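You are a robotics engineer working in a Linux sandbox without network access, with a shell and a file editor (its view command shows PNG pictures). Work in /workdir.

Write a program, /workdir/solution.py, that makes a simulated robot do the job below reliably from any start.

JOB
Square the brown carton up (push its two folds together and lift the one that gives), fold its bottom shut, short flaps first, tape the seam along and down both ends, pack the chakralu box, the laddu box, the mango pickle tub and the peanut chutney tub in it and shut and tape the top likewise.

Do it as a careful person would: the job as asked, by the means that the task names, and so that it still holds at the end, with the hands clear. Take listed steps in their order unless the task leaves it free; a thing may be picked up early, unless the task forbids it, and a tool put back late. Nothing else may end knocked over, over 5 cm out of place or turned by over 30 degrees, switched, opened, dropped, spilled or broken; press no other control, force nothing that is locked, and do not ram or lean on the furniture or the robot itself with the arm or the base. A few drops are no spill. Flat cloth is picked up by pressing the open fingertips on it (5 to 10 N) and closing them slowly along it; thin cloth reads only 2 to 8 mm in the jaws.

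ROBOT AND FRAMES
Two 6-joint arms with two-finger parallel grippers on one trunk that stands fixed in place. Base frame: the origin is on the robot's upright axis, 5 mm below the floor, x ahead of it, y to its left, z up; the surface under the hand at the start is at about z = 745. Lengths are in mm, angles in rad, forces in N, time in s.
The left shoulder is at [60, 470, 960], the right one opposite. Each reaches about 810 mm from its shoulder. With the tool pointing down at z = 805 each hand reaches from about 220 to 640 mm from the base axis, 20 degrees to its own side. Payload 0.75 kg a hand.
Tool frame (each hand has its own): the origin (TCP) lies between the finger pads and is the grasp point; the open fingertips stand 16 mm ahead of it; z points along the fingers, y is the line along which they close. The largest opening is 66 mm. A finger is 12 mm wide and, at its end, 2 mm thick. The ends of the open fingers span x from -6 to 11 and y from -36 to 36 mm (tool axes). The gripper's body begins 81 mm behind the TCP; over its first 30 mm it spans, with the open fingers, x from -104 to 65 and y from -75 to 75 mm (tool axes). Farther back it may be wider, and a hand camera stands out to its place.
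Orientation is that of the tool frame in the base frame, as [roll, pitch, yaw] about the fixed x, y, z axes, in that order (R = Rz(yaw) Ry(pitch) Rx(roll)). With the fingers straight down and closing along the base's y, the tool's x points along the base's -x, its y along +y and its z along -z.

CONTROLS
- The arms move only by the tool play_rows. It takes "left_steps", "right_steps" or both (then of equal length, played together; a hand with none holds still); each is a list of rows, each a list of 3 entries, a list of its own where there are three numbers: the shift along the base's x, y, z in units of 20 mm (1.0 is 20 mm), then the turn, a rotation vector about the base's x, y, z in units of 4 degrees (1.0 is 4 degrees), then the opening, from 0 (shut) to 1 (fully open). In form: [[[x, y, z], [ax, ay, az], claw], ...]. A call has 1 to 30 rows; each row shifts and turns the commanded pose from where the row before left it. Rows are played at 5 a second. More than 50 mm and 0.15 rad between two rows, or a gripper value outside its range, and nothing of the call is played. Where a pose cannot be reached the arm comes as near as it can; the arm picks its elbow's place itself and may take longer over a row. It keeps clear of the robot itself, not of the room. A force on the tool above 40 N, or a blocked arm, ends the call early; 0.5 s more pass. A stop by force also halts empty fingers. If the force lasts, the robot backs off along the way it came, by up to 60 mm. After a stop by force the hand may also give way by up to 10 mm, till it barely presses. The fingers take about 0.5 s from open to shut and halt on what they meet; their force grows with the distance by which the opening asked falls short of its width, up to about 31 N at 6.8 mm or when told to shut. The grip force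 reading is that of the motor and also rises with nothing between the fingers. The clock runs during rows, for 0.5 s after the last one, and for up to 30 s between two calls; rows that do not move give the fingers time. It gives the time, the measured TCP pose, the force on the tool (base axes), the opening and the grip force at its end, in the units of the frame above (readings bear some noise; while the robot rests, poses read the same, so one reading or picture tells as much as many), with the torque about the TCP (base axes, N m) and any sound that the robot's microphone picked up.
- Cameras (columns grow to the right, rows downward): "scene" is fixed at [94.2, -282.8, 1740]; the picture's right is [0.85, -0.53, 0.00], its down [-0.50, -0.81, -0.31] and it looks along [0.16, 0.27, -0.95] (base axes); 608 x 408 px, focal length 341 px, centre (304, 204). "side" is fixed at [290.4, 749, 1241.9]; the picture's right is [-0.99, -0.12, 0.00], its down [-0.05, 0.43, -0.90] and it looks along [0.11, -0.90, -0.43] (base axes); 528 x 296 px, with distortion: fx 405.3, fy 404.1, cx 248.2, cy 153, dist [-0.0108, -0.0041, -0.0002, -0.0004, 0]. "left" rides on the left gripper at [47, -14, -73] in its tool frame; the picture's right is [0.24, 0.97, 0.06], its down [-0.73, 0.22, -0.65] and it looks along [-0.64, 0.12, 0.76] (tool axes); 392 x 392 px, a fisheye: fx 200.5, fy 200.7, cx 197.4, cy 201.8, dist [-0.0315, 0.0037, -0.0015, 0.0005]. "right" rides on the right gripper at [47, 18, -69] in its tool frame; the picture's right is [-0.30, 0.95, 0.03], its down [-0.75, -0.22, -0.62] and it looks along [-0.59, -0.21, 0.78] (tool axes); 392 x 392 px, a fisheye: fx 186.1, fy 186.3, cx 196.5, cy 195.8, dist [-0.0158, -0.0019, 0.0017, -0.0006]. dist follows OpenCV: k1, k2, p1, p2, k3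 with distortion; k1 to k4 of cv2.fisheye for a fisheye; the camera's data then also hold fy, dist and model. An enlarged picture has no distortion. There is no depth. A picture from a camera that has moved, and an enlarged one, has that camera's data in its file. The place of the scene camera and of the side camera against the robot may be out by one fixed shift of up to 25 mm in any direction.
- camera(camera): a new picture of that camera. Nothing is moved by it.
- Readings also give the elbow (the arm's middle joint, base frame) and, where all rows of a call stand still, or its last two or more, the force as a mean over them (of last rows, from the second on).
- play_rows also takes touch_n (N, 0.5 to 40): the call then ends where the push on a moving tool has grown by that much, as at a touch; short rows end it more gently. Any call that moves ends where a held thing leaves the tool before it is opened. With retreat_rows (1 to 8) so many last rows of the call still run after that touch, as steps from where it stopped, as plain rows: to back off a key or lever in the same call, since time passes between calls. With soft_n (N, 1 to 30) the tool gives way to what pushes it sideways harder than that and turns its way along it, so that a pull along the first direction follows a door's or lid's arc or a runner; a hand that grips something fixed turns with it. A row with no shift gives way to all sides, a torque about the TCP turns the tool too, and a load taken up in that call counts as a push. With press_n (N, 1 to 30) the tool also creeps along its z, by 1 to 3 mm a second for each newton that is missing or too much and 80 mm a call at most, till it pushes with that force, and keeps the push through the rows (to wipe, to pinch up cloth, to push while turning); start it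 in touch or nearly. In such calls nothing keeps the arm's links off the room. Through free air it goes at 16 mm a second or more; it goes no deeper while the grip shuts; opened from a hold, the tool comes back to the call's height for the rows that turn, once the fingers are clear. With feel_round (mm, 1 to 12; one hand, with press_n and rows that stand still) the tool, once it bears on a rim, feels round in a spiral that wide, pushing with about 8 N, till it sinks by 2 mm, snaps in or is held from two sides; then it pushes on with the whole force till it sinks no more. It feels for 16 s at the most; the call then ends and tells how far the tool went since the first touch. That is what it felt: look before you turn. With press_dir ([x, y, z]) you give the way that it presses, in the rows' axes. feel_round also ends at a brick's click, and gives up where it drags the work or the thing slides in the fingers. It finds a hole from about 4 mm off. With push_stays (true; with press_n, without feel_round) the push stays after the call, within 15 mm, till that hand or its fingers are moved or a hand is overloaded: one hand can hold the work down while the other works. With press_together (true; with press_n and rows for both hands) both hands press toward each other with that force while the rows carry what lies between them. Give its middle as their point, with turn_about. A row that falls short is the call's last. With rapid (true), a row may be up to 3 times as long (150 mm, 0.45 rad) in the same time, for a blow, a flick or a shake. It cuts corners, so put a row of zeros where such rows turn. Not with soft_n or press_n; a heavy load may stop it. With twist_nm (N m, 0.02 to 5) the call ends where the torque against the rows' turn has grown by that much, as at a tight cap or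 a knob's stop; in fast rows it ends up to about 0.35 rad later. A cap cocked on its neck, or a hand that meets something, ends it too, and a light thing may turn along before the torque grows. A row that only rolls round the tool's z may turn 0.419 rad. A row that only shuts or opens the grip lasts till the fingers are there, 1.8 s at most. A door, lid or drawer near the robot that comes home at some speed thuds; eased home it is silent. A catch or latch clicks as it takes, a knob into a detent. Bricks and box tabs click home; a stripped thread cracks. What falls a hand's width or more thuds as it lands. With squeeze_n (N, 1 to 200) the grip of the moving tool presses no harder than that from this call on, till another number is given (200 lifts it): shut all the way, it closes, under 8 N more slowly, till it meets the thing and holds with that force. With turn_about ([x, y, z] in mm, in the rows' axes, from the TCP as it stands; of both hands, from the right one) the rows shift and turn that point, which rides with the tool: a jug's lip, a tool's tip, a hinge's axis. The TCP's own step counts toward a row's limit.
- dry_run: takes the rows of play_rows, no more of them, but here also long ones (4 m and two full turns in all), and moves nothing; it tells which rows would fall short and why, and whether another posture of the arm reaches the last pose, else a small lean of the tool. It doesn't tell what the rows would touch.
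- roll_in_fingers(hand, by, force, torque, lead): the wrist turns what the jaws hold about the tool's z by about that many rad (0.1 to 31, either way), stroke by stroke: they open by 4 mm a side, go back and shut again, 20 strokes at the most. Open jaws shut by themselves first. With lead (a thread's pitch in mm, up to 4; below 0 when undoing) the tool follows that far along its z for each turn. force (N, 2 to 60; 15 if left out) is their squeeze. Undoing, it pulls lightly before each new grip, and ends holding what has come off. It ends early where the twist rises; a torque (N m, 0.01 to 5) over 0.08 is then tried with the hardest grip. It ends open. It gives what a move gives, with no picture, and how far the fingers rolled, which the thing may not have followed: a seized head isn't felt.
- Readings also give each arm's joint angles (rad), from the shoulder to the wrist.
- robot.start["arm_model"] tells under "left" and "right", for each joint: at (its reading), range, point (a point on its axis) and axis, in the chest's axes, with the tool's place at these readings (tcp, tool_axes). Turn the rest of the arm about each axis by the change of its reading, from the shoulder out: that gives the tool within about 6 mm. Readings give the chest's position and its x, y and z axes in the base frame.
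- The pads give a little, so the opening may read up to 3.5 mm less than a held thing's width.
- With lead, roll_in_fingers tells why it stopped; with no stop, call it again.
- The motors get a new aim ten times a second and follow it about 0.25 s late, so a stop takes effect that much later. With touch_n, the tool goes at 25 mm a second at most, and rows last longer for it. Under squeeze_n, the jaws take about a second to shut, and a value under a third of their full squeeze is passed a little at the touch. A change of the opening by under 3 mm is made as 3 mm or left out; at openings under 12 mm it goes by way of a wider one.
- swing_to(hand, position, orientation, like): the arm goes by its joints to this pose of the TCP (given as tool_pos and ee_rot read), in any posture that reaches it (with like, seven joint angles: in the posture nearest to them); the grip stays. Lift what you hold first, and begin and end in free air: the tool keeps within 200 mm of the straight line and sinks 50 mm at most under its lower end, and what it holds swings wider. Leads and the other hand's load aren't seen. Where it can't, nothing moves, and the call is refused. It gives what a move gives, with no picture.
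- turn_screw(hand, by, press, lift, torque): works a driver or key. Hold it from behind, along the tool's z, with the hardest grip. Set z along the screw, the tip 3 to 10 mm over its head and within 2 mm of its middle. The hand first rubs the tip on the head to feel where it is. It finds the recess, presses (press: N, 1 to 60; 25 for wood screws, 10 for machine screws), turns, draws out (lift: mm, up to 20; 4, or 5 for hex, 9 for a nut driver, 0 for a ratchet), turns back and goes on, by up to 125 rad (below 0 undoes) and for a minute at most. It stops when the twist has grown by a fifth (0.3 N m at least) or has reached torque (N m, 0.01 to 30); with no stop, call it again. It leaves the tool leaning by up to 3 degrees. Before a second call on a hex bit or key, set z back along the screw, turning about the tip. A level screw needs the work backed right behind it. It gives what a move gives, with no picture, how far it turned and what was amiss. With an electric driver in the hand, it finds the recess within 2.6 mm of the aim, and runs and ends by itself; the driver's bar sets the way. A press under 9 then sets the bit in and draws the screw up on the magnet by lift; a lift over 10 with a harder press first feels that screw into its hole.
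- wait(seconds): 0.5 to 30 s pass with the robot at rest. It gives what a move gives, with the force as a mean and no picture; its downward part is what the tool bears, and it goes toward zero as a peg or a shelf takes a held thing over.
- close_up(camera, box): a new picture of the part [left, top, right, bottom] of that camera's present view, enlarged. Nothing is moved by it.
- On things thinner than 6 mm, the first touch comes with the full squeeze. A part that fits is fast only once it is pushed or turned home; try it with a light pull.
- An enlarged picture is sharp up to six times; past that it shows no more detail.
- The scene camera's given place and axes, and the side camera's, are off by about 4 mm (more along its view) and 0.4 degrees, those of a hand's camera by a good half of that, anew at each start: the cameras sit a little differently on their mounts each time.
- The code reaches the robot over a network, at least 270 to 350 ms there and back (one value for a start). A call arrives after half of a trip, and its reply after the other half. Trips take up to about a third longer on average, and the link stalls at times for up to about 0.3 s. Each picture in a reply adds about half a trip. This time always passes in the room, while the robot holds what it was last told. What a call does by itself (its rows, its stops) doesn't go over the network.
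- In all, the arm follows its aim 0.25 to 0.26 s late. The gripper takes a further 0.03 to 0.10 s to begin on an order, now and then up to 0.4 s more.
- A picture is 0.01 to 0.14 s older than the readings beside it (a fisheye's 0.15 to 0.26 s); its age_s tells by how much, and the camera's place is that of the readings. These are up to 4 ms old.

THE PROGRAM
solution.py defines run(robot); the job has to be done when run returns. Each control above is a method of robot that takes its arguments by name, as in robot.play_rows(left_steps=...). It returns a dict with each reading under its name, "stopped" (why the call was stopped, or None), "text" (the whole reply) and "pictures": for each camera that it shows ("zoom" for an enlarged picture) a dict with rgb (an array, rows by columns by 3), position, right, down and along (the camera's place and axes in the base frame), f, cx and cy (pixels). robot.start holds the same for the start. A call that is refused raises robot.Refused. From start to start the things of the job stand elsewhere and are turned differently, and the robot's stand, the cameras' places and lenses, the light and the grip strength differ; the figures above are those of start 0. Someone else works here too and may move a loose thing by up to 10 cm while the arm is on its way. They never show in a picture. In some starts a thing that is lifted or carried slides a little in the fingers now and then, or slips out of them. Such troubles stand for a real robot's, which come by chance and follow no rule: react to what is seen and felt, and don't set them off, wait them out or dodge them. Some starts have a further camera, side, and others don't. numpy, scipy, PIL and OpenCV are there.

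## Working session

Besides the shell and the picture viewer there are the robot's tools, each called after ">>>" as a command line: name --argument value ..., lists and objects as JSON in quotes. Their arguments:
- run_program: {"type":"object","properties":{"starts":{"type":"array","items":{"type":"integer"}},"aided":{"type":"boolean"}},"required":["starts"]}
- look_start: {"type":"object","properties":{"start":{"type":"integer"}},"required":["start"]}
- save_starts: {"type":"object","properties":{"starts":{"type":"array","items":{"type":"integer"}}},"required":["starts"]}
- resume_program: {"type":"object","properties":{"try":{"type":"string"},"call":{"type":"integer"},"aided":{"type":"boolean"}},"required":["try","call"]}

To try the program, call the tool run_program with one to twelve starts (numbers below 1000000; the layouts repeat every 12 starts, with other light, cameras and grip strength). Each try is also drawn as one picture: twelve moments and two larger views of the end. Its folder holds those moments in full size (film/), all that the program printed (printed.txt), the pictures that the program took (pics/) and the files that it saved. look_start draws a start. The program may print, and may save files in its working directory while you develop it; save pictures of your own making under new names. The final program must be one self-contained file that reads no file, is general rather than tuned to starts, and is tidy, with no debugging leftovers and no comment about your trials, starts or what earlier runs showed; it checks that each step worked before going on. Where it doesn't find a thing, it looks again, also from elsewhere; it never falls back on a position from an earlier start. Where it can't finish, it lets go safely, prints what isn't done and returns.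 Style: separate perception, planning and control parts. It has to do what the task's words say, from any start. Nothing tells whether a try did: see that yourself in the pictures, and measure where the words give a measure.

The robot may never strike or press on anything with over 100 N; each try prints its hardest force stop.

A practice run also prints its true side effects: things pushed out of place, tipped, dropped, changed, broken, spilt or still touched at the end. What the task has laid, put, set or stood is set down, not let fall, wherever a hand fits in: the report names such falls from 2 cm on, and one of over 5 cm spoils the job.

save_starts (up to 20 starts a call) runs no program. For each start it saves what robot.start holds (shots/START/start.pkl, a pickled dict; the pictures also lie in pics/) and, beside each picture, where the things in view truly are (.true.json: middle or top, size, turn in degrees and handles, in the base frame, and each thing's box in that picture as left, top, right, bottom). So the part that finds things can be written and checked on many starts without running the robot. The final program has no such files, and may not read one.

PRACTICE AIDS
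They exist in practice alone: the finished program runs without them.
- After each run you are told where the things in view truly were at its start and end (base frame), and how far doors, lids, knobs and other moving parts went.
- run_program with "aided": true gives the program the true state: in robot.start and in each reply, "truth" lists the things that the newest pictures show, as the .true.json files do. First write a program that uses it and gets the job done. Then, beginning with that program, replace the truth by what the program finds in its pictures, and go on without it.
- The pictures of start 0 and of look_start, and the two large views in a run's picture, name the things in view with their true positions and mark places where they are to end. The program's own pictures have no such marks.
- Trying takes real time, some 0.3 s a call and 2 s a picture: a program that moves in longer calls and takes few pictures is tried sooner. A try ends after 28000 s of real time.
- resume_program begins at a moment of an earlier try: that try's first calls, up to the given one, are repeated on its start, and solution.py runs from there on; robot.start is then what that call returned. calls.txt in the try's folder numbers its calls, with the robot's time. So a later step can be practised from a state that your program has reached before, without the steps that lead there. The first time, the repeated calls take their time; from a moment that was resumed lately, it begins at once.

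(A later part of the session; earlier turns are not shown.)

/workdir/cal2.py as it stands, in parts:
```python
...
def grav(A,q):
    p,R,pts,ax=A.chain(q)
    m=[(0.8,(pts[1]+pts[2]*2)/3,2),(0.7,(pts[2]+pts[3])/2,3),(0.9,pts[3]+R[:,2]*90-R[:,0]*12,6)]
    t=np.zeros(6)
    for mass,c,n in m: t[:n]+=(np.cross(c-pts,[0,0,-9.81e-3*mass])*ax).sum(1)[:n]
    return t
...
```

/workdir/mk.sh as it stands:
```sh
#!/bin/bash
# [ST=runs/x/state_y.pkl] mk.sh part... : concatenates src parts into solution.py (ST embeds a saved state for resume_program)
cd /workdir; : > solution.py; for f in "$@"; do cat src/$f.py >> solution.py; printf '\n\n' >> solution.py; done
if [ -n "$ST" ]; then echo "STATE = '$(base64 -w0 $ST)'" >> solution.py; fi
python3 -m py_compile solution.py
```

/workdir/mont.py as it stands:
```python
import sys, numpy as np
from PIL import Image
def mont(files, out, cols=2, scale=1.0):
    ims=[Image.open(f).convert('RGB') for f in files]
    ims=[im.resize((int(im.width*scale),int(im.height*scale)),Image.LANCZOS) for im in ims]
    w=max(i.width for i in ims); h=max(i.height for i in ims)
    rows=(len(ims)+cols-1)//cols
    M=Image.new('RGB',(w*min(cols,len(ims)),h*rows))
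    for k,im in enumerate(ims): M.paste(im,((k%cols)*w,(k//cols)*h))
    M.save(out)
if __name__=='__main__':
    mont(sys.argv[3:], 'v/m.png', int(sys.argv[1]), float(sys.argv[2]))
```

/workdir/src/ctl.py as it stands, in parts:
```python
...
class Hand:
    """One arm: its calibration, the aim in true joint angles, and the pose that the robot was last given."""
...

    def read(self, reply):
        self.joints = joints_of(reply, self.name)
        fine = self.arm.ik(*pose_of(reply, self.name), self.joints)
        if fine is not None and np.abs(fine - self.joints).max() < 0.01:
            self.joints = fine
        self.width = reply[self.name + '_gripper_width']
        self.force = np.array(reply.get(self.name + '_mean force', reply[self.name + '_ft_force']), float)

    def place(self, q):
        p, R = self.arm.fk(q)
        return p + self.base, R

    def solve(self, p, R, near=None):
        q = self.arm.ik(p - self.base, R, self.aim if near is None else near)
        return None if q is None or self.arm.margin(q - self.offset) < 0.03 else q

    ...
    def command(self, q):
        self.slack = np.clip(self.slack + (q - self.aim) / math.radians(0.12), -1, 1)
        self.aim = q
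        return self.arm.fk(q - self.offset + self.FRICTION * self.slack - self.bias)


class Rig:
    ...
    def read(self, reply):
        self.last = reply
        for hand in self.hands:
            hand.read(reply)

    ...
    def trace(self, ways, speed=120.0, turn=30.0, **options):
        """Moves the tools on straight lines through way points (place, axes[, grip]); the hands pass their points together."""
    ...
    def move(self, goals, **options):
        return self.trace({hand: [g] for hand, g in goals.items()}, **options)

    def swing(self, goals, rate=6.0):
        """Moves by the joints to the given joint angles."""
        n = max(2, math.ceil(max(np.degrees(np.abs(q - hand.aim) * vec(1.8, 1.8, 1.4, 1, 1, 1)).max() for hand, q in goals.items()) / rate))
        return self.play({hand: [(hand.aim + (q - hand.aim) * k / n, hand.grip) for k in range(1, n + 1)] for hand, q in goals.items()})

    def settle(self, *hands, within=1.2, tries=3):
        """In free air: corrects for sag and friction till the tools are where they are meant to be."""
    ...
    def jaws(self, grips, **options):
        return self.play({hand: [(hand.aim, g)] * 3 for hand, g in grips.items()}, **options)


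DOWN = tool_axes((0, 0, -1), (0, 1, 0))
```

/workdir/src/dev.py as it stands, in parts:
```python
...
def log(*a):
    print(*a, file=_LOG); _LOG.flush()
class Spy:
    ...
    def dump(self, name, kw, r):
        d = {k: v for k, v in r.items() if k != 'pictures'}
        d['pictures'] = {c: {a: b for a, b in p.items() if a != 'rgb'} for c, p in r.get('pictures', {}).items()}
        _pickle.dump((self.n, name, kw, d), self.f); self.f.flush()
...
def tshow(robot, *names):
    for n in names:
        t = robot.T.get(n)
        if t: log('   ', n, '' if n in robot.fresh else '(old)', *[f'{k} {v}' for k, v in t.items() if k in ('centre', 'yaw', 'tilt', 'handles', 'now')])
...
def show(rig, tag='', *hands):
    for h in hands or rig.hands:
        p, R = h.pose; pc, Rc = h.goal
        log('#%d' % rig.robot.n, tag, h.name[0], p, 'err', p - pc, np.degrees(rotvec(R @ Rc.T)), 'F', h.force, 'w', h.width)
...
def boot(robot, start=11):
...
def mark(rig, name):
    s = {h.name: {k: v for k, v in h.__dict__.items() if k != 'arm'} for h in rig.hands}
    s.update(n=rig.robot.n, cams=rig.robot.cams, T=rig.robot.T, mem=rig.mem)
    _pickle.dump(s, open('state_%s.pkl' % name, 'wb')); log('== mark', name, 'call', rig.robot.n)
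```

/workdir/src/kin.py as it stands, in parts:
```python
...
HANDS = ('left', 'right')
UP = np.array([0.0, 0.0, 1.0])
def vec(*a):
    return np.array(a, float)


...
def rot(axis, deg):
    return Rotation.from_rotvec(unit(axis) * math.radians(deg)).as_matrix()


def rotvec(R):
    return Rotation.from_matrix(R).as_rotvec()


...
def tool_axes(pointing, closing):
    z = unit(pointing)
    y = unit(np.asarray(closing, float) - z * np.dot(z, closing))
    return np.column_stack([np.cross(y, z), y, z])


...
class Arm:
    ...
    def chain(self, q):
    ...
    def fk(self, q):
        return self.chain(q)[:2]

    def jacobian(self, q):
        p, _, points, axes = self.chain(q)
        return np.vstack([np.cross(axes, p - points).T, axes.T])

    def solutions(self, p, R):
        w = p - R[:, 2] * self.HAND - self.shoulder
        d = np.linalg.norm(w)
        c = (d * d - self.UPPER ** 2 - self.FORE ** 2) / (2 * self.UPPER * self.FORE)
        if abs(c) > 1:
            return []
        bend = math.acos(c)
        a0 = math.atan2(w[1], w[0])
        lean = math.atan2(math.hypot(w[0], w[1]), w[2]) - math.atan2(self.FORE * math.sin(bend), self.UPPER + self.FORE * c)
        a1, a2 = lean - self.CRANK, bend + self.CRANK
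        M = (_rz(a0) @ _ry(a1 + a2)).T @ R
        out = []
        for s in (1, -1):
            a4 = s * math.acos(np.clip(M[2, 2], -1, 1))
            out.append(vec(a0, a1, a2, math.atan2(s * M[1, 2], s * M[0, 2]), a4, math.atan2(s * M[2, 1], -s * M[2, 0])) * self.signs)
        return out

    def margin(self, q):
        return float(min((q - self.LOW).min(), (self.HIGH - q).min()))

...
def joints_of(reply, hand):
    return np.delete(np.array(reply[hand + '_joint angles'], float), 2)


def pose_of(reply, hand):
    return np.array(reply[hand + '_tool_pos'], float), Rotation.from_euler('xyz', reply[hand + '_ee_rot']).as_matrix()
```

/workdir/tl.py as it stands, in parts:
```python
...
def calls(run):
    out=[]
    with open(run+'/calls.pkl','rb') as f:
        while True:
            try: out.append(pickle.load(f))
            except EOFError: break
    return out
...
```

>>> run_program --starts '[11]' --aided true

```text
start 11: the program ran to its end; ended at 29 s after 17 calls; force stops 0; side effects: parcel gun is still touched; picture: runs/007_start11/film.png
truly, at the start (base frame, mm): brown carton middle [446.0, 51.0, 744.0], turned -79.0 degrees; chakralu box middle [569.0, 262.0, 762.0], turned -157.0 degrees; brown carton inside top [402.0, 43.0, 820.0], turned -79.0 degrees; laddu box middle [435.0, 315.0, 760.0], turned -155.0 degrees; mango pickle tub middle [531.0, -264.0, 761.0], turned -56.0 degrees; peanut chutney tub middle [350.0, -313.0, 761.0], turned -83.0 degrees; brown carton back bottom flap middle [386.0, -113.0, 753.0], turned to 0.0 degrees (shut 90.0, open 0.0); brown carton back wall middle [474.0, -96.0, 753.0], turned to 178.0 degrees (shut 90.0, open 0.0); brown carton left bottom flap middle [356.0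, 70.0, 750.0], turned to 0.0 degrees (shut 90.0, open 0.0); brown carton front bottom flap middle [359.0, 35.0, 744.0], turned to 0.0 degrees (shut 90.0, open 0.0); brown carton left wall middle [440.0, 85.0, 750.0], turned to 2.0 degrees (shut 90.0, open 0.0); brown carton back top flap middle [561.0, -80.0, 753.0], turned to 0.0 degrees (shut 90.0, open 0.0); brown carton left top flap middle [523.0, 101.0, 750.0], turned to 0.0 degrees (shut 90.0, open 0.0); brown carton front top flap middle [533.0, 67.0, 744.0], turned to 0.0 degrees (shut 90.0, open 0.0); red tape gun middle [482.0, -432.0, 771.0], turned -3.0 degrees
truly, at the end (base frame, mm): brown carton middle [446.0, 51.0, 744.0], turned -79.0 degrees; chakralu box middle [569.0, 262.0, 762.0], turned -157.0 degrees; brown carton inside top [402.0, 43.0, 820.0], turned -79.0 degrees; laddu box middle [435.0, 315.0, 760.0], turned -155.0 degrees; mango pickle tub middle [531.0, -264.0, 761.0], turned -56.0 degrees; peanut chutney tub middle [350.0, -313.0, 761.0], turned -83.0 degrees; red tape gun middle [479.0, -433.0, 823.0], turned -3.0 degrees; brown carton right bottom flap middle [396.0, -147.0, 746.0], turned to -0.0 degrees (shut 90.0, open 0.0); brown carton right wall middle [480.0, -131.0, 746.0], turned to 2.0 degrees (shut 90.0, open 0.0); brown carton back bottom flap middle [386.0, -113.0, 753.0], turned to 0.0 degrees (shut 90.0, open 0.0); brown carton back wall middle [474.0, -96.0, 753.0], turned to 178.0 degrees (shut 90.0, open 0.0); brown carton right top flap middle [563.0, -115.0, 746.0], turned to -0.0 degrees (shut 90.0, open 0.0); brown carton back top flap middle [561.0, -80.0, 753.0], turned to 0.0 degrees (shut 90.0, open 0.0)
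truly, parts that move: brown carton back bottom flap turns from 90 (shut) to 0 (open) degrees: 0 at the start, 0 to 0 on the way, 0 at the end; brown carton back wall turns from 90 (shut) to 0 (open) degrees: 178 at the start, 178 to 178 on the way, 178 at the end; brown carton left bottom flap turns from 90 (shut) to 0 (open) degrees: 0 at the start, 0 to 0 on the way, 0 at the end; brown carton front bottom flap turns from 90 (shut) to 0 (open) degrees: 0 at the start, 0 to 0 on the way, 0 at the end; brown carton left wall turns from 90 (shut) to 0 (open) degrees: 2 at the start, 2 to 2 on the way, 2 at the end; brown carton back top flap turns from 90 (shut) to 0 (open) degrees: 0 at the start, 0 to 0 on the way, 0 at the end; brown carton left top flap turns from 90 (shut) to 0 (open) degrees: 0 at the start, 0 to 0 on the way, 0 at the end; brown carton front top flap turns from 90 (shut) to 0 (open) degrees: 0 at the start, 0 to 0 on the way, 0 at the end
```

```bash
cd /workdir; cat > last.sh <<'EOF'
#!/bin/bash
# last.sh [cols scale] : log and picture montage of the newest run
cd /workdir; R=$(ls -dt runs/* | head -1); echo $R; cat $R/log.txt | cut -c1-260; tail -5 $R/printed.txt
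python3 mont.py ${1:-3} ${2:-1} $(ls $R/pics/*.png | grep -v /000_)
EOF
chmod +x last.sh; ./last.sh 2 1.2
```

```text
runs/007_start11
#1 above l [ 299.3  419.9 1092.3] err [-0.7 -0.1 12.3] [-0.8 -0.9 -0.1] F [ 8.6 -3.   5.2] w 65.9
#1 above r [ 419.6 -447.   835.9] err [ 0.4 -0.8  3.9] [0.6 0.  0.3] F [-7.9 -0.6  2.7] w 52.9
#4 settled r [ 419.3 -445.1  835.2] err [0.2 1.1 3.2] [ 0.3 -0.5 -0.6] F [11.2  1.7 -4.5] w 52.9
#5 down r [ 415.4 -446.6  762.2] err [-3.7 -0.4  0.2] [ 0.1  0.3 -0.6] F [ 1.4 -0.1  5.3] w 52.9
#8 settled r [ 426.6 -446.1  767.7] err [7.4 0.2 5.7] [ 0.4 -1.7 -0.4] F [ 2.7  1.8 -6.2] w 52.9
#9 shut r [ 427.3 -446.2  768.3] err [8.1 0.1 6.3] [ 0.4 -1.6 -0.4] F [-1.2  0.5 -2.6] w 21.8
32.9
== mark grip call 10
#11 up r [ 423.2 -446.6  784.1] err [ 4.  -0.3  2.1] [ 0.4 -0.8 -0.4] F [ -0.1   0.3 -10.5] w 21.8
    red tape gun  centre [479.0, -432.0, 782.0] yaw -3.0 tilt 5 handles [[385.0, -445.0, 790.0]]
#13 up r [ 421.8 -446.5  804.4] err [ 2.6 -0.2  2.4] [ 0.4 -0.5 -0.3] F [ -1.2   1.4 -11.6] w 21.8
    red tape gun  centre [478.0, -432.0, 796.0] yaw -3.0 tilt 10 handles [[385.0, -445.0, 813.0]]
#15 up r [ 423.2 -446.8  844.3] err [ 4.  -0.6  2.3] [ 0.5 -0.4 -0.3] F [  1.6   0.9 -10.8] w 21.8
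    red tape gun  centre [479.0, -433.0, 823.0] yaw -3.0 tilt 22 handles [[391.0, -445.0, 858.0]]
    red tape gun  centre [479.0, -433.0, 823.0] yaw -3.0 tilt 22 handles [[391.0, -445.0, 858.0]]
#17 up r [ 423.4 -446.8  844.6] err [ 4.2 -0.6  2.6] [ 0.5 -0.4 -0.3] F [  0.5   0.7 -11.6] w 21.8
```

View /workdir/v/m.png

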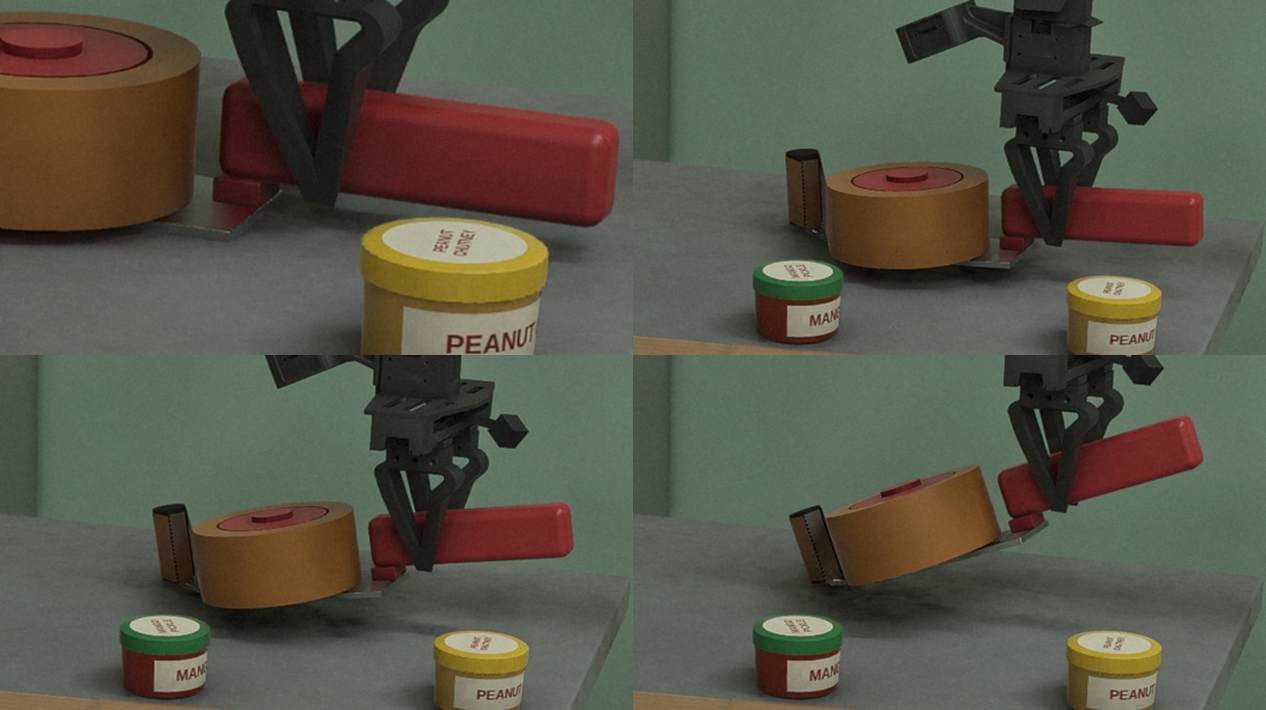

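```bash
cd /workdir; cat > src/e1.py <<'EOF'
def run(robot):
    robot, rig = boot(robot); L, Rt = rig.hands
    Hand.FRICTION = np.zeros(6)
    for h in rig.hands: h.bias = np.zeros(6); h.offset = np.zeros(6); h.base = np.zeros(3); h.aim = h.joints.copy()
    rng = np.random.default_rng(int(abs(L.joints[0]) * 1e4)); D = []
    for it in range(40):
        goals = {}
        for h in rig.hands:
            while True:
                s = h.arm.side
                p = vec(rng.uniform(280, 620), s * rng.uniform(130, 500), rng.uniform(880, 1150))
                az = math.degrees(math.atan2(p[1] - 470 * s, p[0] - 60))
                R = rot(rot(UP, az + rng.uniform(-110, 110))[:, 1], -rng.uniform(0, 90)) @ rot(UP, az + rng.uniform(-150, 150)) @ DOWN
                q = h.solve(p, R, vec(0.5, 0.3, 1.3, 0, 1.5, 0)); w = p - 200 * R[:, 2]
                if q is None or h.arm.margin(q) < 0.2 or q[4] < 0.35 or q[2] < 0.6 or w[1] * s < 130 or (w[0] < 300 and w[2] < 1030) or (p[0] > 520 and p[2] < 1000 and abs(p[1]) < 400): continue
                if all(h.place(h.aim + (q - h.aim) * k)[0][2] > 870 and h.place(h.aim + (q - h.aim) * k)[0][1] * s > 110 for k in (.25, .5, .75)): break
            goals[h] = q
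        d = np.radians(5) * np.ones(6)
        ok = rig.swing({h: q - d for h, q in goals.items()})
        ok &= rig.swing(goals, rate=3); a = {h: (h.joints - q, h.force) for h, q in goals.items()}
        ok &= rig.swing({h: q + d for h, q in goals.items()})
        ok &= rig.swing(goals, rate=3)
        if not ok: break
        for h, q in goals.items(): D.append((h.name, q, a[h][0], h.joints - q, a[h][1], h.force))
    _pickle.dump(D, open('fr.pkl', 'wb')); log(len(D))
EOF
./mk.sh kin cam model ctl dev e1
```

```text
(no output)
```

>>> run_program --starts '[11,5]'

```text
start 11: the program ran to its end; ended at 436 s after 168 calls; force stops 0; side effects: none; picture: runs/008_start11/film.png
truly, at the start (base frame, mm): brown carton middle [446.0, 51.0, 744.0], turned -79.0 degrees; chakralu box middle [569.0, 262.0, 762.0], turned -157.0 degrees; brown carton inside top [402.0, 43.0, 820.0], turned -79.0 degrees; laddu box middle [435.0, 315.0, 760.0], turned -155.0 degrees; mango pickle tub middle [531.0, -264.0, 761.0], turned -56.0 degrees; peanut chutney tub middle [350.0, -313.0, 761.0], turned -83.0 degrees; brown carton back bottom flap middle [386.0, -113.0, 753.0], turned to 0.0 degrees (shut 90.0, open 0.0); brown carton back wall middle [474.0, -96.0, 753.0], turned to 178.0 degrees (shut 90.0, open 0.0); brown carton left bottom flap middle [356.0, 70.0, 750.0], turned to 0.0 degrees (shut 90.0, open 0.0); brown carton front bottom flap middle [359.0, 35.0, 744.0], turned to 0.0 degrees (shut 90.0, open 0.0); brown carton left wall middle [440.0, 85.0, 750.0], turned to 2.0 degrees (shut 90.0, open 0.0); brown carton back top flap middle [561.0, -80.0, 753.0], turned to 0.0 degrees (shut 90.0, open 0.0); brown carton left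 top flap middle [523.0, 101.0, 750.0], turned to 0.0 degrees (shut 90.0, open 0.0); brown carton front top flap middle [533.0, 67.0, 744.0], turned to 0.0 degrees (shut 90.0, open 0.0); red tape gun middle [482.0, -432.0, 771.0], turned -3.0 degrees
truly, at the end (base frame, mm): brown carton middle [446.0, 51.0, 744.0], turned -79.0 degrees; chakralu box middle [569.0, 262.0, 762.0], turned -157.0 degrees; brown carton inside top [402.0, 43.0, 820.0], turned -79.0 degrees; laddu box middle [435.0, 315.0, 760.0], turned -155.0 degrees; mango pickle tub middle [531.0, -264.0, 761.0], turned -56.0 degrees; peanut chutney tub middle [350.0, -313.0, 761.0], turned -83.0 degrees; red tape gun middle [482.0, -432.0, 771.0], turned -3.0 degrees; brown carton left top flap middle [523.0, 101.0, 750.0], turned to 0.0 degrees (shut 90.0, open 0.0); brown carton left wall middle [440.0, 85.0, 750.0], turned to 2.0 degrees (shut 90.0, open 0.0); brown carton left bottom flap middle [356.0, 70.0, 750.0], turned to 0.0 degrees (shut 90.0, open 0.0); brown carton right top flap middle [563.0, -115.0, 746.0], turned to -0.0 degrees (shut 90.0, open 0.0); brown carton front top flap middle [533.0, 67.0, 744.0], turned to 0.0 degrees (shut 90.0, open 0.0); carton leaflet middle [776.0, 136.0, 874.0], turned -88.0 degrees; brown carton front bottom flap middle [359.0, 35.0, 744.0], turned to 0.0 degrees (shut 90.0, open 0.0); brown carton back top flap middle [561.0, -80.0, 753.0], turned to 0.0 degrees (shut 90.0, open 0.0); brown carton back wall middle [474.0, -96.0, 753.0], turned to 178.0 degrees (shut 90.0, open 0.0)
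truly, parts that move: brown carton back bottom flap turns from 90 (shut) to 0 (open) degrees: 0 at the start, 0 to 0 on the way, 0 at the end; brown carton back wall turns from 90 (shut) to 0 (open) degrees: 178 at the start, 178 to 178 on the way, 178 at the end; brown carton left bottom flap turns from 90 (shut) to 0 (open) degrees: 0 at the start, 0 to 0 on the way, 0 at the end; brown carton front bottom flap turns from 90 (shut) to 0 (open) degrees: 0 at the start, 0 to 0 on the way, 0 at the end; brown carton left wall turns from 90 (shut) to 0 (open) degrees: 2 at the start, 2 to 2 on the way, 2 at the end; brown carton back top flap turns from 90 (shut) to 0 (open) degrees: 0 at the start, 0 to 0 on the way, 0 at the end; brown carton left top flap turns from 90 (shut) to 0 (open) degrees: 0 at the start, 0 to 0 on the way, 0 at the end; brown carton front top flap turns from 90 (shut) to 0 (open) degrees: 0 at the start, 0 to 0 on the way, 0 at the end

start 5: the program ran to its end; ended at 492 s after 179 calls; force stops 0; side effects: none; picture: runs/008_start5/film.png
truly, at the start (base frame, mm): chakralu box middle [428.0, 282.0, 758.0], turned -16.0 degrees; brown carton inside top [422.0, 76.0, 817.0], turned -80.0 degrees; laddu box middle [561.0, 305.0, 757.0], turned 19.0 degrees; mango pickle tub middle [372.0, -268.0, 757.0], turned -38.0 degrees; peanut chutney tub middle [465.0, -295.0, 757.0], turned -96.0 degrees; brown carton back bottom flap middle [404.0, -79.0, 749.0], turned to 0.0 degrees (shut 90.0, open 0.0); brown carton right bottom flap middle [413.0, -113.0, 742.0], turned to -0.0 degrees (shut 90.0, open 0.0); brown carton back wall middle [491.0, -65.0, 749.0], turned to 178.0 degrees (shut 90.0, open 0.0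); brown carton right wall middle [497.0, -100.0, 742.0], turned to 2.0 degrees (shut 90.0, open 0.0); brown carton front bottom flap middle [379.0, 68.0, 740.0], turned to 0.0 degrees (shut 90.0, open 0.0); brown carton left bottom flap middle [377.0, 104.0, 746.0], turned to 0.0 degrees (shut 90.0, open 0.0); brown carton back top flap middle [579.0, -50.0, 749.0], turned to 0.0 degrees (shut 90.0, open 0.0); brown carton left wall middle [461.0, 118.0, 746.0], turned to 2.0 degrees (shut 90.0, open 0.0); brown carton front top flap middle [554.0, 98.0, 740.0], turned to 0.0 degrees (shut 90.0, open 0.0); brown carton left top flap middle [544.0, 132.0, 746.0], turned to 0.0 degrees (shut 90.0, open 0.0)
truly, at the end (base frame, mm): chakralu box middle [428.0, 282.0, 758.0], turned -16.0 degrees; brown carton inside top [422.0, 76.0, 817.0], turned -80.0 degrees; laddu box middle [561.0, 305.0, 757.0], turned 19.0 degrees; mango pickle tub middle [372.0, -268.0, 757.0], turned -38.0 degrees; peanut chutney tub middle [465.0, -295.0, 757.0], turned -96.0 degrees; brown carton left top flap middle [544.0, 132.0, 746.0], turned to 0.0 degrees (shut 90.0, open 0.0); brown carton left wall middle [461.0, 118.0, 746.0], turned to 2.0 degrees (shut 90.0, open 0.0); brown carton front top flap middle [554.0, 98.0, 740.0], turned to 0.0 degrees (shut 90.0, open 0.0); brown carton left bottom flap middle [377.0, 104.0, 746.0], turned to 0.0 degrees (shut 90.0, open 0.0)
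truly, parts that move: brown carton back bottom flap turns from 90 (shut) to 0 (open) degrees: 0 at the start, 0 to 0 on the way, 0 at the end; brown carton right bottom flap turns from 90 (shut) to 0 (open) degrees: -0 at the start, -0 to -0 on the way, -0 at the end; brown carton back wall turns from 90 (shut) to 0 (open) degrees: 178 at the start, 178 to 178 on the way, 178 at the end; brown carton right wall turns from 90 (shut) to 0 (open) degrees: 2 at the start, 2 to 2 on the way, 2 at the end; brown carton front bottom flap turns from 90 (shut) to 0 (open) degrees: 0 at the start, 0 to 0 on the way, 0 at the end; brown carton left bottom flap turns from 90 (shut) to 0 (open) degrees: 0 at the start, 0 to 0 on the way, 0 at the end; brown carton back top flap turns from 90 (shut) to 0 (open) degrees: 0 at the start, 0 to 0 on the way, 0 at the end; brown carton left wall turns from 90 (shut) to 0 (open) degrees: 2 at the start, 2 to 2 on the way, 2 at the end
```

```bash
cd /workdir; cat runs/008*/log.txt | cut -c1-200; cat > fr.py <<'EOF'
from tl import *
exec(open('cal2.py').read().split('for (run,h)')[0])
np.set_printoptions(precision=2)
for f in sorted(glob.glob('runs/008*/fr.pkl')):
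    D=pickle.load(open(f,'rb'))
    for h in HANDS:
        A=Arm(h); d=[x for x in D if x[0]==h]
        Q=np.array([x[1] for x in d]); lo=np.degrees([x[2] for x in d]); hi=np.degrees([x[3] for x in d]); G=np.array([grav(A,q) for q in Q])
        fr=(hi-lo)/2; mid=(hi+lo)/2; o=[];o2=[]
        for j in range(6):
            X=np.column_stack([np.ones(len(Q)),np.abs(G[:,j])]); c=np.linalg.lstsq(X,fr[:,j],rcond=None)[0]; o.append(f'{c[0]:.2f}{c[1]:+.3f}g ({np.std(X@c-fr[:,j]):.2f})')
            X=np.column_stack([np.ones(len(Q)),G[:,j]]); c=np.linalg.lstsq(X,mid[:,j],rcond=None)[0]; o2.append(f'{c[0]:.2f}{c[1]:+.3f}g ({np.std(X@c-mid[:,j]):.2f})')
        print(f[5:16],h[0],'fr ',' | '.join(o)); print('            mid',' | '.join(o2))
        if '11' in f and h=='right':
            for q,m in list(zip(Q,mid))[:16]:
                e=A.jacobian(q)@np.radians(m); print(np.degrees(q).round(),m,e[:3].round(1),np.degrees(e[3:]).round(1))
EOF
python3 fr.py
```

```text
80
80
008_start11 l fr  0.18+0.000g (0.06) | 0.43+0.096g (0.07) | 0.54-0.021g (0.11) | 0.11+0.132g (0.09) | 0.27+0.027g (0.09) | 0.19-0.477g (0.13)
            mid -0.18+0.000g (0.35) | -1.06+0.293g (0.93) | 0.25-0.323g (1.20) | 0.43+1.289g (1.38) | 1.18+1.670g (1.41) | -0.37+14.759g (1.62)
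008_start11 r fr  0.15+0.000g (0.06) | 0.59+0.087g (0.10) | 0.31+0.017g (0.16) | 0.13+0.174g (0.13) | 0.35-0.111g (0.12) | 0.12+0.396g (0.17)
            mid -0.18+0.000g (0.39) | -0.97+0.272g (0.53) | 1.27-0.550g (0.85) | 0.43+1.407g (1.24) | 1.08+0.542g (1.11) | -0.49+18.150g (1.26)
[38. 15. 96.  9. 53. 20.] [-0.15  0.2   0.5   0.58 -0.17 -0.51] [-1.7 -1.  -4.1] [0.  0.6 0.1]
[ 41.   2. 125.   3.  51. -16.] [-0.75 -0.26 -0.25  1.32  1.33 -1.48] [-1.5 -1.9  2.5] [0.3 1.2 0. ]
[ 48. -25. 133. -97.  42.  21.] [-0.7  -0.27 -1.14  3.73 -2.08 -4.56] [1.2 1.3 0. ] [-0.8  1.9  0.8]
[ 33.   2. 122. -88.  81.  96.] [ 0.03 -0.58  0.54 -0.4  -0.97 -1.25] [0.3 1.  0.2] [-0.6  1.   1.2]
[  -4.    8.  119.   59.   51. -147.] [-0.13  0.68 -1.19 -2.04  2.14  2.21] [-2.4  0.5 -0.8] [0.2 2.1 1. ]
[  4.  -9.  92. -14.  93. -84.] [-0.26  1.68 -2.22  0.8   2.49 -0.72] [1.6 1.5 1.3] [ 0.7  2.1 -0.1]
[  -9.   14.  127.  112.   61. -105.] [-0.1   0.47  0.16 -0.02  0.67  0.38] [-1.3  0.5 -2.5] [0.8 0.6 0.2]
[ 44.  -8. 102. -30.  99.   3.] [-0.32  0.19 -0.93  0.84  0.54 -1.02] [-0.1  1.5  2.2] [0.6 0.9 0.2]
[ 16.   7.  95. -47.  38. 151.] [ 0.6   1.07 -0.32 -1.54  1.33  1.35] [ 1.1  0.9 -7. ] [-1.   0.8 -0.8]
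[ 20.  13. 118. -54.  52. 154.] [ 0.6   0.38  0.25 -0.69  1.02  0.62] [-2.8  0.2 -1.6] [-1.2  0.4 -0. ]
[33. 29. 56. -3. 94.  5.] [-0.3   1.   -0.32  0.81  0.4  -0.49] [ 0.4  0.5 -7.2] [0.1 1.4 0.2]
[  13.    6.  120.   56.   33. -112.] [-0.49  0.53 -0.56 -1.02  2.13  1.04] [-2.6 -0.2 -2.4] [0.3 1.8 0.8]
[ 0. 12. 78. -2. 88. 26.] [-0.18  0.3   0.16  0.51 -0.06 -0.1 ] [ 0.1  0.4 -3.2] [ 0.5  0.4 -0.1]
[ 21.  37.  38.  19. 107.  80.] [ 0.18  0.99 -0.34 -0.68  0.08  0.33] [ 2.   0.1 -7.8] [-0.9  0.5 -0.3]
[ 41. -10. 133. -17.  51. -51.] [-0.7  -0.02 -0.95  2.01  2.01 -2.26] [-2.1 -1.1  2.8] [-0.1  1.8 -0.1]
[ 10.  37.  94.  52. 111. -50.] [-0.21  0.43  0.72  0.95  0.31  0.78] [-1.7  0.1 -1. ] [ 0.   1.9 -0.8]
008_start5/ l fr  0.15+0.000g (0.15) | 0.47+0.094g (0.15) | 0.95-0.137g (0.23) | 0.09+0.233g (0.14) | 0.30+0.058g (0.19) | 0.20+0.555g (0.20)
            mid -0.27+0.000g (0.36) | -0.81+0.231g (0.75) | 0.06-0.115g (1.08) | 0.06+0.986g (1.01) | 0.88+0.330g (1.18) | -0.02-2.023g (1.20)
008_start5/ r fr  0.18+0.000g (0.16) | 0.47+0.094g (0.16) | 0.43-0.034g (0.23) | 0.22+0.090g (0.13) | 0.29-0.223g (0.17) | 0.21-1.993g (0.18)
            mid 0.10+0.000g (0.57) | -0.88+0.255g (0.78) | 3.63-1.255g (0.83) | 0.20+0.196g (1.13) | 1.38+3.562g (1.17) | -0.00+14.058g (1.17)
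```

```bash
cd /workdir; cat > fr.py <<'EOF'
from tl import *
exec(open('cal2.py').read().split('for (run,h)')[0])
np.set_printoptions(precision=3)
for f in sorted(glob.glob('runs/008*/fr.pkl')):
    D=pickle.load(open(f,'rb')); s=calls(os.path.dirname(f))[0][3]
    for h in HANDS:
        A=Arm(h); d=[x for x in D if x[0]==h]; X=[];Y=[]
        W=np.diag([1,1,1,200,200,200.])
        for x in d:
            q=x[1]; J=A.jacobian(q); e=J@(x[2]+x[3])/2; Ji=np.linalg.inv(J).T; Ji[:3]=0
            X.append(W@np.hstack([-Ji*q,Ji,J*np.radians(grav(A,q))])); Y.append(W@e)
        X=np.vstack(X);Y=np.hstack(Y); c=np.linalg.lstsq(X,Y,rcond=None)[0]
        print(f[5:16],h[0],'res',np.std((X@c-Y).reshape(-1,6),0).round(1),'raw',np.sqrt((Y.reshape(-1,6)**2).mean(0)).round(1),'\n  w',c[:6],'rest',c[6:12]/c[:6],'q0',joints_of(s,h),'sag',c[12:])
EOF
python3 fr.py
```

```text
008_start11 l res [1.3 1.3 2.2 2.3 2.4 2. ] raw [1.8 1.2 3.3 2.5 5.8 1.7] 
  w [-0.001  0.015  0.017 -0.003 -0.031 -0.001] rest [ 7.776 -5.838 -0.339 -0.744  0.228 -1.212] q0 [0.894 0.236 1.34  0.    1.583 0.892] sag [ 0.     0.06   0.041 -0.924 -0.789  3.113]
008_start11 r res [1.1 1.1 2.4 1.8 2.4 1.6] raw [1.9 1.  4.7 2.6 5.4 1.7] 
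  w [ 0.007 -0.009  0.01   0.002  0.002 -0.003] rest [-1.808  3.087 -0.668 -1.136  4.435  0.51 ] q0 [0.895 0.248 1.468 0.    1.438 0.894] sag [-0.     0.077  0.043 -1.164 -0.662  2.159]
008_start5/ l res [1.3 1.2 2.2 2.  2.4 1.7] raw [2.  2.1 4.5 2.7 5.3 2. ] 
  w [-0.013  0.019  0.011 -0.005 -0.034 -0.001] rest [ 1.15  -3.807 -0.716  0.157  0.449  0.221] q0 [1.044 0.188 1.314 0.    1.655 1.042] sag [-0.     0.076  0.071 -0.241 -1.118  1.153]
008_start5/ r res [1.4 1.6 2.6 2.4 2.4 2.1] raw [2.1 1.3 3.8 3.2 5.4 2.1] 
  w [-0.012  0.019  0.008 -0.005 -0.007 -0.002] rest [ 0.646 -2.565 -3.56  -0.218 -0.171 -0.001] q0 [0.904 0.29  1.374 0.    1.491 0.904] sag [ 0.     0.07   0.023 -1.019 -0.665  6.099]
```

```bash
cd /workdir; cat > fr.py <<'EOF'
from tl import *
exec(open('cal2.py').read().split('for (run,h)')[0])
np.set_printoptions(precision=2)
for f in sorted(glob.glob('runs/008*/fr.pkl')):
    D=pickle.load(open(f,'rb')); s=calls(os.path.dirname(f))[0][3]
    for h in HANDS:
        A=Arm(h); d=[x for x in D if x[0]==h]; X=[];Y=[]
        W=np.diag([1,1,1,200,200,200.])
        for x in d:
            q=x[1]; J=A.jacobian(q); e=J@(x[2]+x[3])/2; E=np.eye(6); E[3:,3:]=A.fk(q)[1]*math.radians(1)
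            X.append(W@np.hstack([E,J*np.radians(grav(A,q))])); Y.append(W@e)
        X=np.vstack(X);Y=np.hstack(Y); c=np.linalg.lstsq(X,Y,rcond=None)[0]
        q0=joints_of(s,h); R0=pose_of(s,h)[1]; e0=A.jacobian(q0)@np.radians(grav(A,q0)*c[6:])
        print(f[5:16],h[0],'res',np.std((X@c-Y).reshape(-1,6),0).round(1),'d',c[:3],'E',c[3:6],np.degrees(rotvec(R0.T@tool_axes((0,0,-1),(0,1,0)))),'sag',c[7:],'e0',e0[:3],np.degrees(R0.T@e0[3:]))
for i in range(12):
    s=pickle.load(open(f'shots/{i}/start.pkl','rb')); print(s['left_ee_rot'],s['right_ee_rot'],end=';')
EOF
python3 fr.py
```

```text
008_start11 l res [0.4 0.5 0.5 0.4 0.4 0.4] d [0.26 0.09 8.45] E [ 0.92 -0.73 -0.07] [ 0.78 -0.52 -0.09] sag [0.17 0.13 0.52 0.17 0.19] e0 [ -0.32   0.16 -10.57] [-1.21  1.03  0.  ]
008_start11 r res [0.5 0.6 0.7 0.3 0.4 0.3] d [-0.07  0.24  8.11] E [-0.9  -0.74 -0.05] [-0.49 -0.4  -0.02] sag [0.18 0.11 0.48 0.41 0.96] e0 [ -0.8   -0.78 -10.67] [1.21 1.02 0.  ]
008_start5/ l res [1.1 1.  0.8 0.4 0.3 0.4] d [0.03 1.06 7.31] E [ 1.   -0.55 -0.02] [ 0.72 -0.4  -0.09] sag [0.17 0.14 0.55 0.06 0.05] e0 [ -0.02  -0.32 -10.2 ] [-1.33  0.83  0.  ]
008_start5/ r res [0.9 0.9 0.9 0.3 0.3 0.3] d [-0.43  0.92  9.14] E [-0.98 -0.74  0.04] [-0.61 -0.4   0.04] sag [0.18 0.12 0.53 0.34 0.97] e0 [ -0.68  -0.62 -11.31] [1.26 1.05 0.  ]
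[3.131, -0.009, -3.141] [-3.138, -0.01, -3.141];[3.131, -0.007, 3.14] [-3.131, -0.007, -3.14];[3.133, -0.009, 3.14] [-3.129, -0.009, -3.14];[3.128, -0.009, 3.14] [-3.136, -0.009, -3.141];[3.135, -0.01, 3.14] [-3.131, -0.007, 3.142];[3.129, -0.007, 3.14] [-3.131, -0.007, -3.141];[3.131, -0.01, 3.14] [-3.133, -0.005, -3.141];[3.131, -0.007, 3.14] [-3.128, -0.009, -3.141];[3.135, -0.009, -3.141] [-3.129, -0.009, 3.14];[3.131, -0.009, 3.142] [-3.133, -0.009, -3.138];[3.131, -0.009, 3.14] [-3.131, -0.007, 3.141];[3.128, -0.009, 3.14] [-3.133, -0.007, -3.142];
```

```bash
cd /workdir; cat > /tmp/t.py <<'EOF'
import os; os.chdir('/workdir'); import sys; sys.path.insert(0,'.')
from tl import *
for f in sorted(glob.glob('runs/008*/fr.pkl')):
    D=pickle.load(open(f,'rb'))
    for h in HANDS:
      for mode in (0,1):
        A=Arm(h); d=[x for x in D if x[0]==h]; X=[];Y=[]
        for x in d:
            q=x[1]; J=A.jacobian(q); J[:3]/=1000
            P=np.linalg.pinv(J[:3].T) if mode==0 else np.linalg.inv(J.T)[:3]
            X.append(P*(x[3]-x[2])); Y.append(x[5]-x[4])
        X=np.vstack(X);Y=np.hstack(Y); c=np.linalg.lstsq(X,Y,rcond=None)[0]
        print(f[5:16],h[0],mode,c,np.std(X@c-Y).round(1),np.std(Y).round(1))
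EOF
python3 /tmp/t.py
```

```text
008_start11 l 0 [ 56.2 125.7 182.8 143.5 177.4   0. ] 1.9 4.3
008_start11 l 1 [ 96.6  59.4 132.5 -47.1 -71.  -33.2] 2.3 4.3
008_start11 r 0 [145.1  89.3 122.9 -44.6  36.7   0. ] 2.2 4.8
008_start11 r 1 [130.2  54.   61.4   4.  -88.8 -16.6] 2.3 4.8
008_start5/ l 0 [ 32.9 108.9 153.7  -9.3 123.9   0. ] 2.6 4.4
008_start5/ l 1 [ 41.5  41.2  77.9  53.5 -98.7 -29.7] 3.1 4.4
008_start5/ r 0 [ 24.8  84.9 107.6 -23.9  86.6  -0. ] 2.4 4.0
008_start5/ r 1 [  26.6   38.6   59.3    7.2 -102.9  -21.7] 2.7 4.0
```

```bash
cd /workdir; python3 - <<'EOF'
s=open('src/ctl.py').read()
a=s.index("    FRICTION = np"); b=s.index("    def read(self, reply):\n        self.joints")
s=s[:a]+'''    FRICTION = np.radians([0.17, 0.48, 0.42, 0.16, 0.29, 0.18])
    FRICTION_PER_NM = np.radians([0.0, 0.093, 0.0, 0.1, 0.0, 0.0])
    SAG_PER_NM = np.radians([0.0, 0.175, 0.125, 0.52, 0.25, 0.9])
    GIVE_PER_NM = np.radians([0.45, 0.55, 0.42, 1.7, 0.9, 3.0])

    def __init__(self, name, reply):
        self.name = name
        self.arm = Arm(name)
        self.offset = np.zeros(6)
        self.base = np.zeros(3)
        self.lens = np.zeros(6)
        self.load = np.zeros(3), 0.0
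        self.read(reply)
        self.aim = self.joints.copy()
        self.told = self.arm.fk(self.joints - 0.77 * self.SAG_PER_NM * self.arm.gravity(self.joints))
        self.grip = min(1.0, self.width / 66.0)
        self.slack = np.zeros(6)
        self.bias = np.zeros(6)

'''+s[b:]
s=s.replace('''        return self.arm.fk(q - self.offset + self.FRICTION * self.slack - self.bias)''','''        own, carried = self.arm.gravity(q), self.arm.carrying(q, *self.load)
        friction = self.FRICTION + self.FRICTION_PER_NM * np.abs(own + carried)
        return self.arm.fk(q - self.offset + friction * self.slack - self.SAG_PER_NM * own - self.GIVE_PER_NM * carried - self.bias)''')
open('src/ctl.py','w').write(s)
s=open('src/kin.py').read()
s=s.replace('''    def solutions(self''','''    def gravity(self, q):
        """Torque (N m) of the arm's own weight about each joint."""
        _, R, points, axes = self.chain(q)
        torque = np.zeros(6)
        for weight, centre, n in ((7.85, (points[1] + 2 * points[2]) / 3, 2), (6.87, (points[2] + points[3]) / 2, 3), (8.83, points[3] + R @ vec(-12, 0, 90), 6)):
            torque[:n] += (np.cross(centre - points, -UP * weight / 1000) * axes).sum(1)[:n]
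        return torque

    def carrying(self, q, centre, weight):
        """Torque (N m) about each joint of a weight (N) at this place in the tool's frame."""
        p, R, points, axes = self.chain(q)
        return (np.cross(p + R @ centre - points, -UP * weight / 1000) * axes).sum(1)

    def solutions(self''')
open('src/kin.py','w').write(s)
EOF
cat > src/e1.py <<'EOF'
def run(robot):
    robot, rig = boot(robot); L, Rt = rig.hands
    t = robot.T['red tape gun']; g = np.array(t['centre']); G = rot(UP, t['yaw'])
    gl = vec(-66, -17.5, -6); grasp = g + G @ gl
    R = G @ DOWN
    rig.move({Rt: (grasp + vec(0, 0, 70), R, 0.7), L: (vec(300, 420, 1080), DOWN)}); show(rig, 'above')
    rig.settle(Rt); show(rig, 'settled', Rt)
    rig.move({Rt: (grasp, R, 0.7)}, speed=60); show(rig, 'down', Rt)
    rig.jaws({Rt: 0}); show(rig, 'shut', Rt)
    robot.camera(camera='right')
    nl = vec(141.5, -61, -29); nose = g + G @ nl
    Rt.load = DOWN.T @ (vec(20, 0, -3) - gl), 2.0
    way = []
    for a in range(5, 76, 5):
        Gk = G @ rot((0, 1, 0), 20 * math.sin(math.radians(a))) @ rot((1, 0, 0), a)
        way.append((nose + Gk @ (gl - nl), Gk @ DOWN))
    for k in range(3):
        rig.trace({Rt: way[5 * k:5 * k + 5]}, speed=60, turn=20); show(rig, 'roll', Rt); tshow(robot, 'red tape gun')
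    Gk = G @ rot((0, 1, 0), 20) @ rot((1, 0, 0), 90)
    Rt.load = Rt.load[0], 3.5
    rig.move({Rt: (nose + Gk @ (gl - nl) + 60 * UP, Gk @ DOWN)}, speed=60, turn=20); show(rig, 'lifted', Rt); tshow(robot, 'red tape gun')
    log(np.degrees(Rt.joints + Rt.offset - Rt.aim), np.degrees(Rt.aim))
    robot.camera(camera='right'); robot.camera(camera='side')
    mark(rig, 'up')
EOF
./mk.sh kin cam model ctl dev e1
```

```text
(no output)
```

>>> run_program --starts '[11]' --aided true

```text
start 11: the program ran to its end; ended at 20 s after 10 calls; force stops 0; side effects: parcel gun is still touched; picture: runs/009_start11/film.png
truly, at the start (base frame, mm): brown carton middle [446.0, 51.0, 744.0], turned -79.0 degrees; chakralu box middle [569.0, 262.0, 762.0], turned -157.0 degrees; brown carton inside top [402.0, 43.0, 820.0], turned -79.0 degrees; laddu box middle [435.0, 315.0, 760.0], turned -155.0 degrees; mango pickle tub middle [531.0, -264.0, 761.0], turned -56.0 degrees; peanut chutney tub middle [350.0, -313.0, 761.0], turned -83.0 degrees; brown carton back bottom flap middle [386.0, -113.0, 753.0], turned to 0.0 degrees (shut 90.0, open 0.0); brown carton back wall middle [474.0, -96.0, 753.0], turned to 178.0 degrees (shut 90.0, open 0.0); brown carton left bottom flap middle [356.0, 70.0, 750.0], turned to 0.0 degrees (shut 90.0, open 0.0); brown carton front bottom flap middle [359.0, 35.0, 744.0], turned to 0.0 degrees (shut 90.0, open 0.0); brown carton left wall middle [440.0, 85.0, 750.0], turned to 2.0 degrees (shut 90.0, open 0.0); brown carton back top flap middle [561.0, -80.0, 753.0], turned to 0.0 degrees (shut 90.0, open 0.0); brown carton left top flap middle [523.0, 101.0, 750.0], turned to 0.0 degrees (shut 90.0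, open 0.0); brown carton front top flap middle [533.0, 67.0, 744.0], turned to 0.0 degrees (shut 90.0, open 0.0); red tape gun middle [482.0, -432.0, 771.0], turned -3.0 degrees
truly, at the end (base frame, mm): brown carton middle [446.0, 51.0, 744.0], turned -79.0 degrees; chakralu box middle [569.0, 262.0, 762.0], turned -157.0 degrees; brown carton inside top [402.0, 43.0, 820.0], turned -79.0 degrees; laddu box middle [435.0, 315.0, 760.0], turned -155.0 degrees; mango pickle tub middle [531.0, -264.0, 761.0], turned -56.0 degrees; peanut chutney tub middle [350.0, -313.0, 761.0], turned -83.0 degrees; red tape gun middle [508.0, -524.0, 907.0], turned -1.0 degrees; brown carton back bottom flap middle [386.0, -113.0, 753.0], turned to 0.0 degrees (shut 90.0, open 0.0)
truly, parts that move: brown carton back bottom flap turns from 90 (shut) to 0 (open) degrees: 0 at the start, 0 to 0 on the way, 0 at the end; brown carton back wall turns from 90 (shut) to 0 (open) degrees: 178 at the start, 178 to 178 on the way, 178 at the end; brown carton left bottom flap turns from 90 (shut) to 0 (open) degrees: 0 at the start, 0 to 0 on the way, 0 at the end; brown carton front bottom flap turns from 90 (shut) to 0 (open) degrees: 0 at the start, 0 to 0 on the way, 0 at the end; brown carton left wall turns from 90 (shut) to 0 (open) degrees: 2 at the start, 2 to 2 on the way, 2 at the end; brown carton back top flap turns from 90 (shut) to 0 (open) degrees: 0 at the start, 0 to 0 on the way, 0 at the end; brown carton left top flap turns from 90 (shut) to 0 (open) degrees: 0 at the start, 0 to 0 on the way, 0 at the end; brown carton front top flap turns from 90 (shut) to 0 (open) degrees: 0 at the start, 0 to 0 on the way, 0 at the end
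```

```bash
cd /workdir; ./last.sh 3 1.2
```

```text
runs/009_start11
#1 above l [ 299.9  419.5 1081. ] err [-0.1 -0.5  1. ] [0.1 0.3 0.1] F [ 8.9 -3.3  4.9] w 65.9
#1 above r [ 415.8 -446.2  835.1] err [ 0.7 -0.2  0.1] [-0. -0.  0.] F [-7.8 -0.4  2.8] w 45.9
#1 settled r [ 415.8 -446.2  835.1] err [ 0.7 -0.2  0.1] [-0. -0.  0.] F [-7.8 -0.4  2.8] w 45.9
#2 down r [ 415.  -447.   764.4] err [-0.2 -1.  -0.6] [-0.3  0.   0.1] F [1.5 0.3 4. ] w 45.9
#3 shut r [ 414.7 -447.4  763.4] err [-0.5 -1.4 -1.6] [-0.2  0.1  0. ] F [-2.1 -0.4  4.4] w 21.8
#5 roll r [ 424.9 -460.2  812.7] err [2.5 0.1 1.4] [-0.2 -0.4  0.3] F [-10.6   2.8   1. ] w 21.8
    red tape gun  centre [493.0, -451.0, 814.0] yaw -2.0 tilt 26 handles [[399.0, -463.0, 823.0]]
#6 roll r [ 435.1 -480.4  844.6] err [ 1.6 -0.2  1.4] [-0.2 -0.2  0. ] F [-10.2   4.6   0.1] w 21.8
    red tape gun  centre [504.0, -478.0, 841.0] yaw -1.0 tilt 51 handles [[410.0, -487.0, 855.0]]
#7 roll r [ 442.1 -502.   857.7] err [ 2.3 -0.1  1.8] [-0.3 -0.5 -0.1] F [-8.9  5.6  2.1] w 21.8
    red tape gun  centre [510.0, -507.0, 850.0] yaw -1.0 tilt 75 handles [[417.0, -510.0, 866.0]]
#8 lifted r [ 440.4 -514.1  916.6] err [ 1.3 -0.3  2.8] [ 0.  -0.4 -0.2] F [  9.2  -5.9 -12.9] w 21.8
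    red tape gun  centre [508.0, -524.0, 907.0] yaw -1.0 tilt 90 handles [[415.0, -523.0, 923.0]]
[ 0.  -0.3 -0.1  0.3  0.1  0.1] [-33.1  42.   97.1  66.4 109.2 -33.1]
== mark up call 10
```

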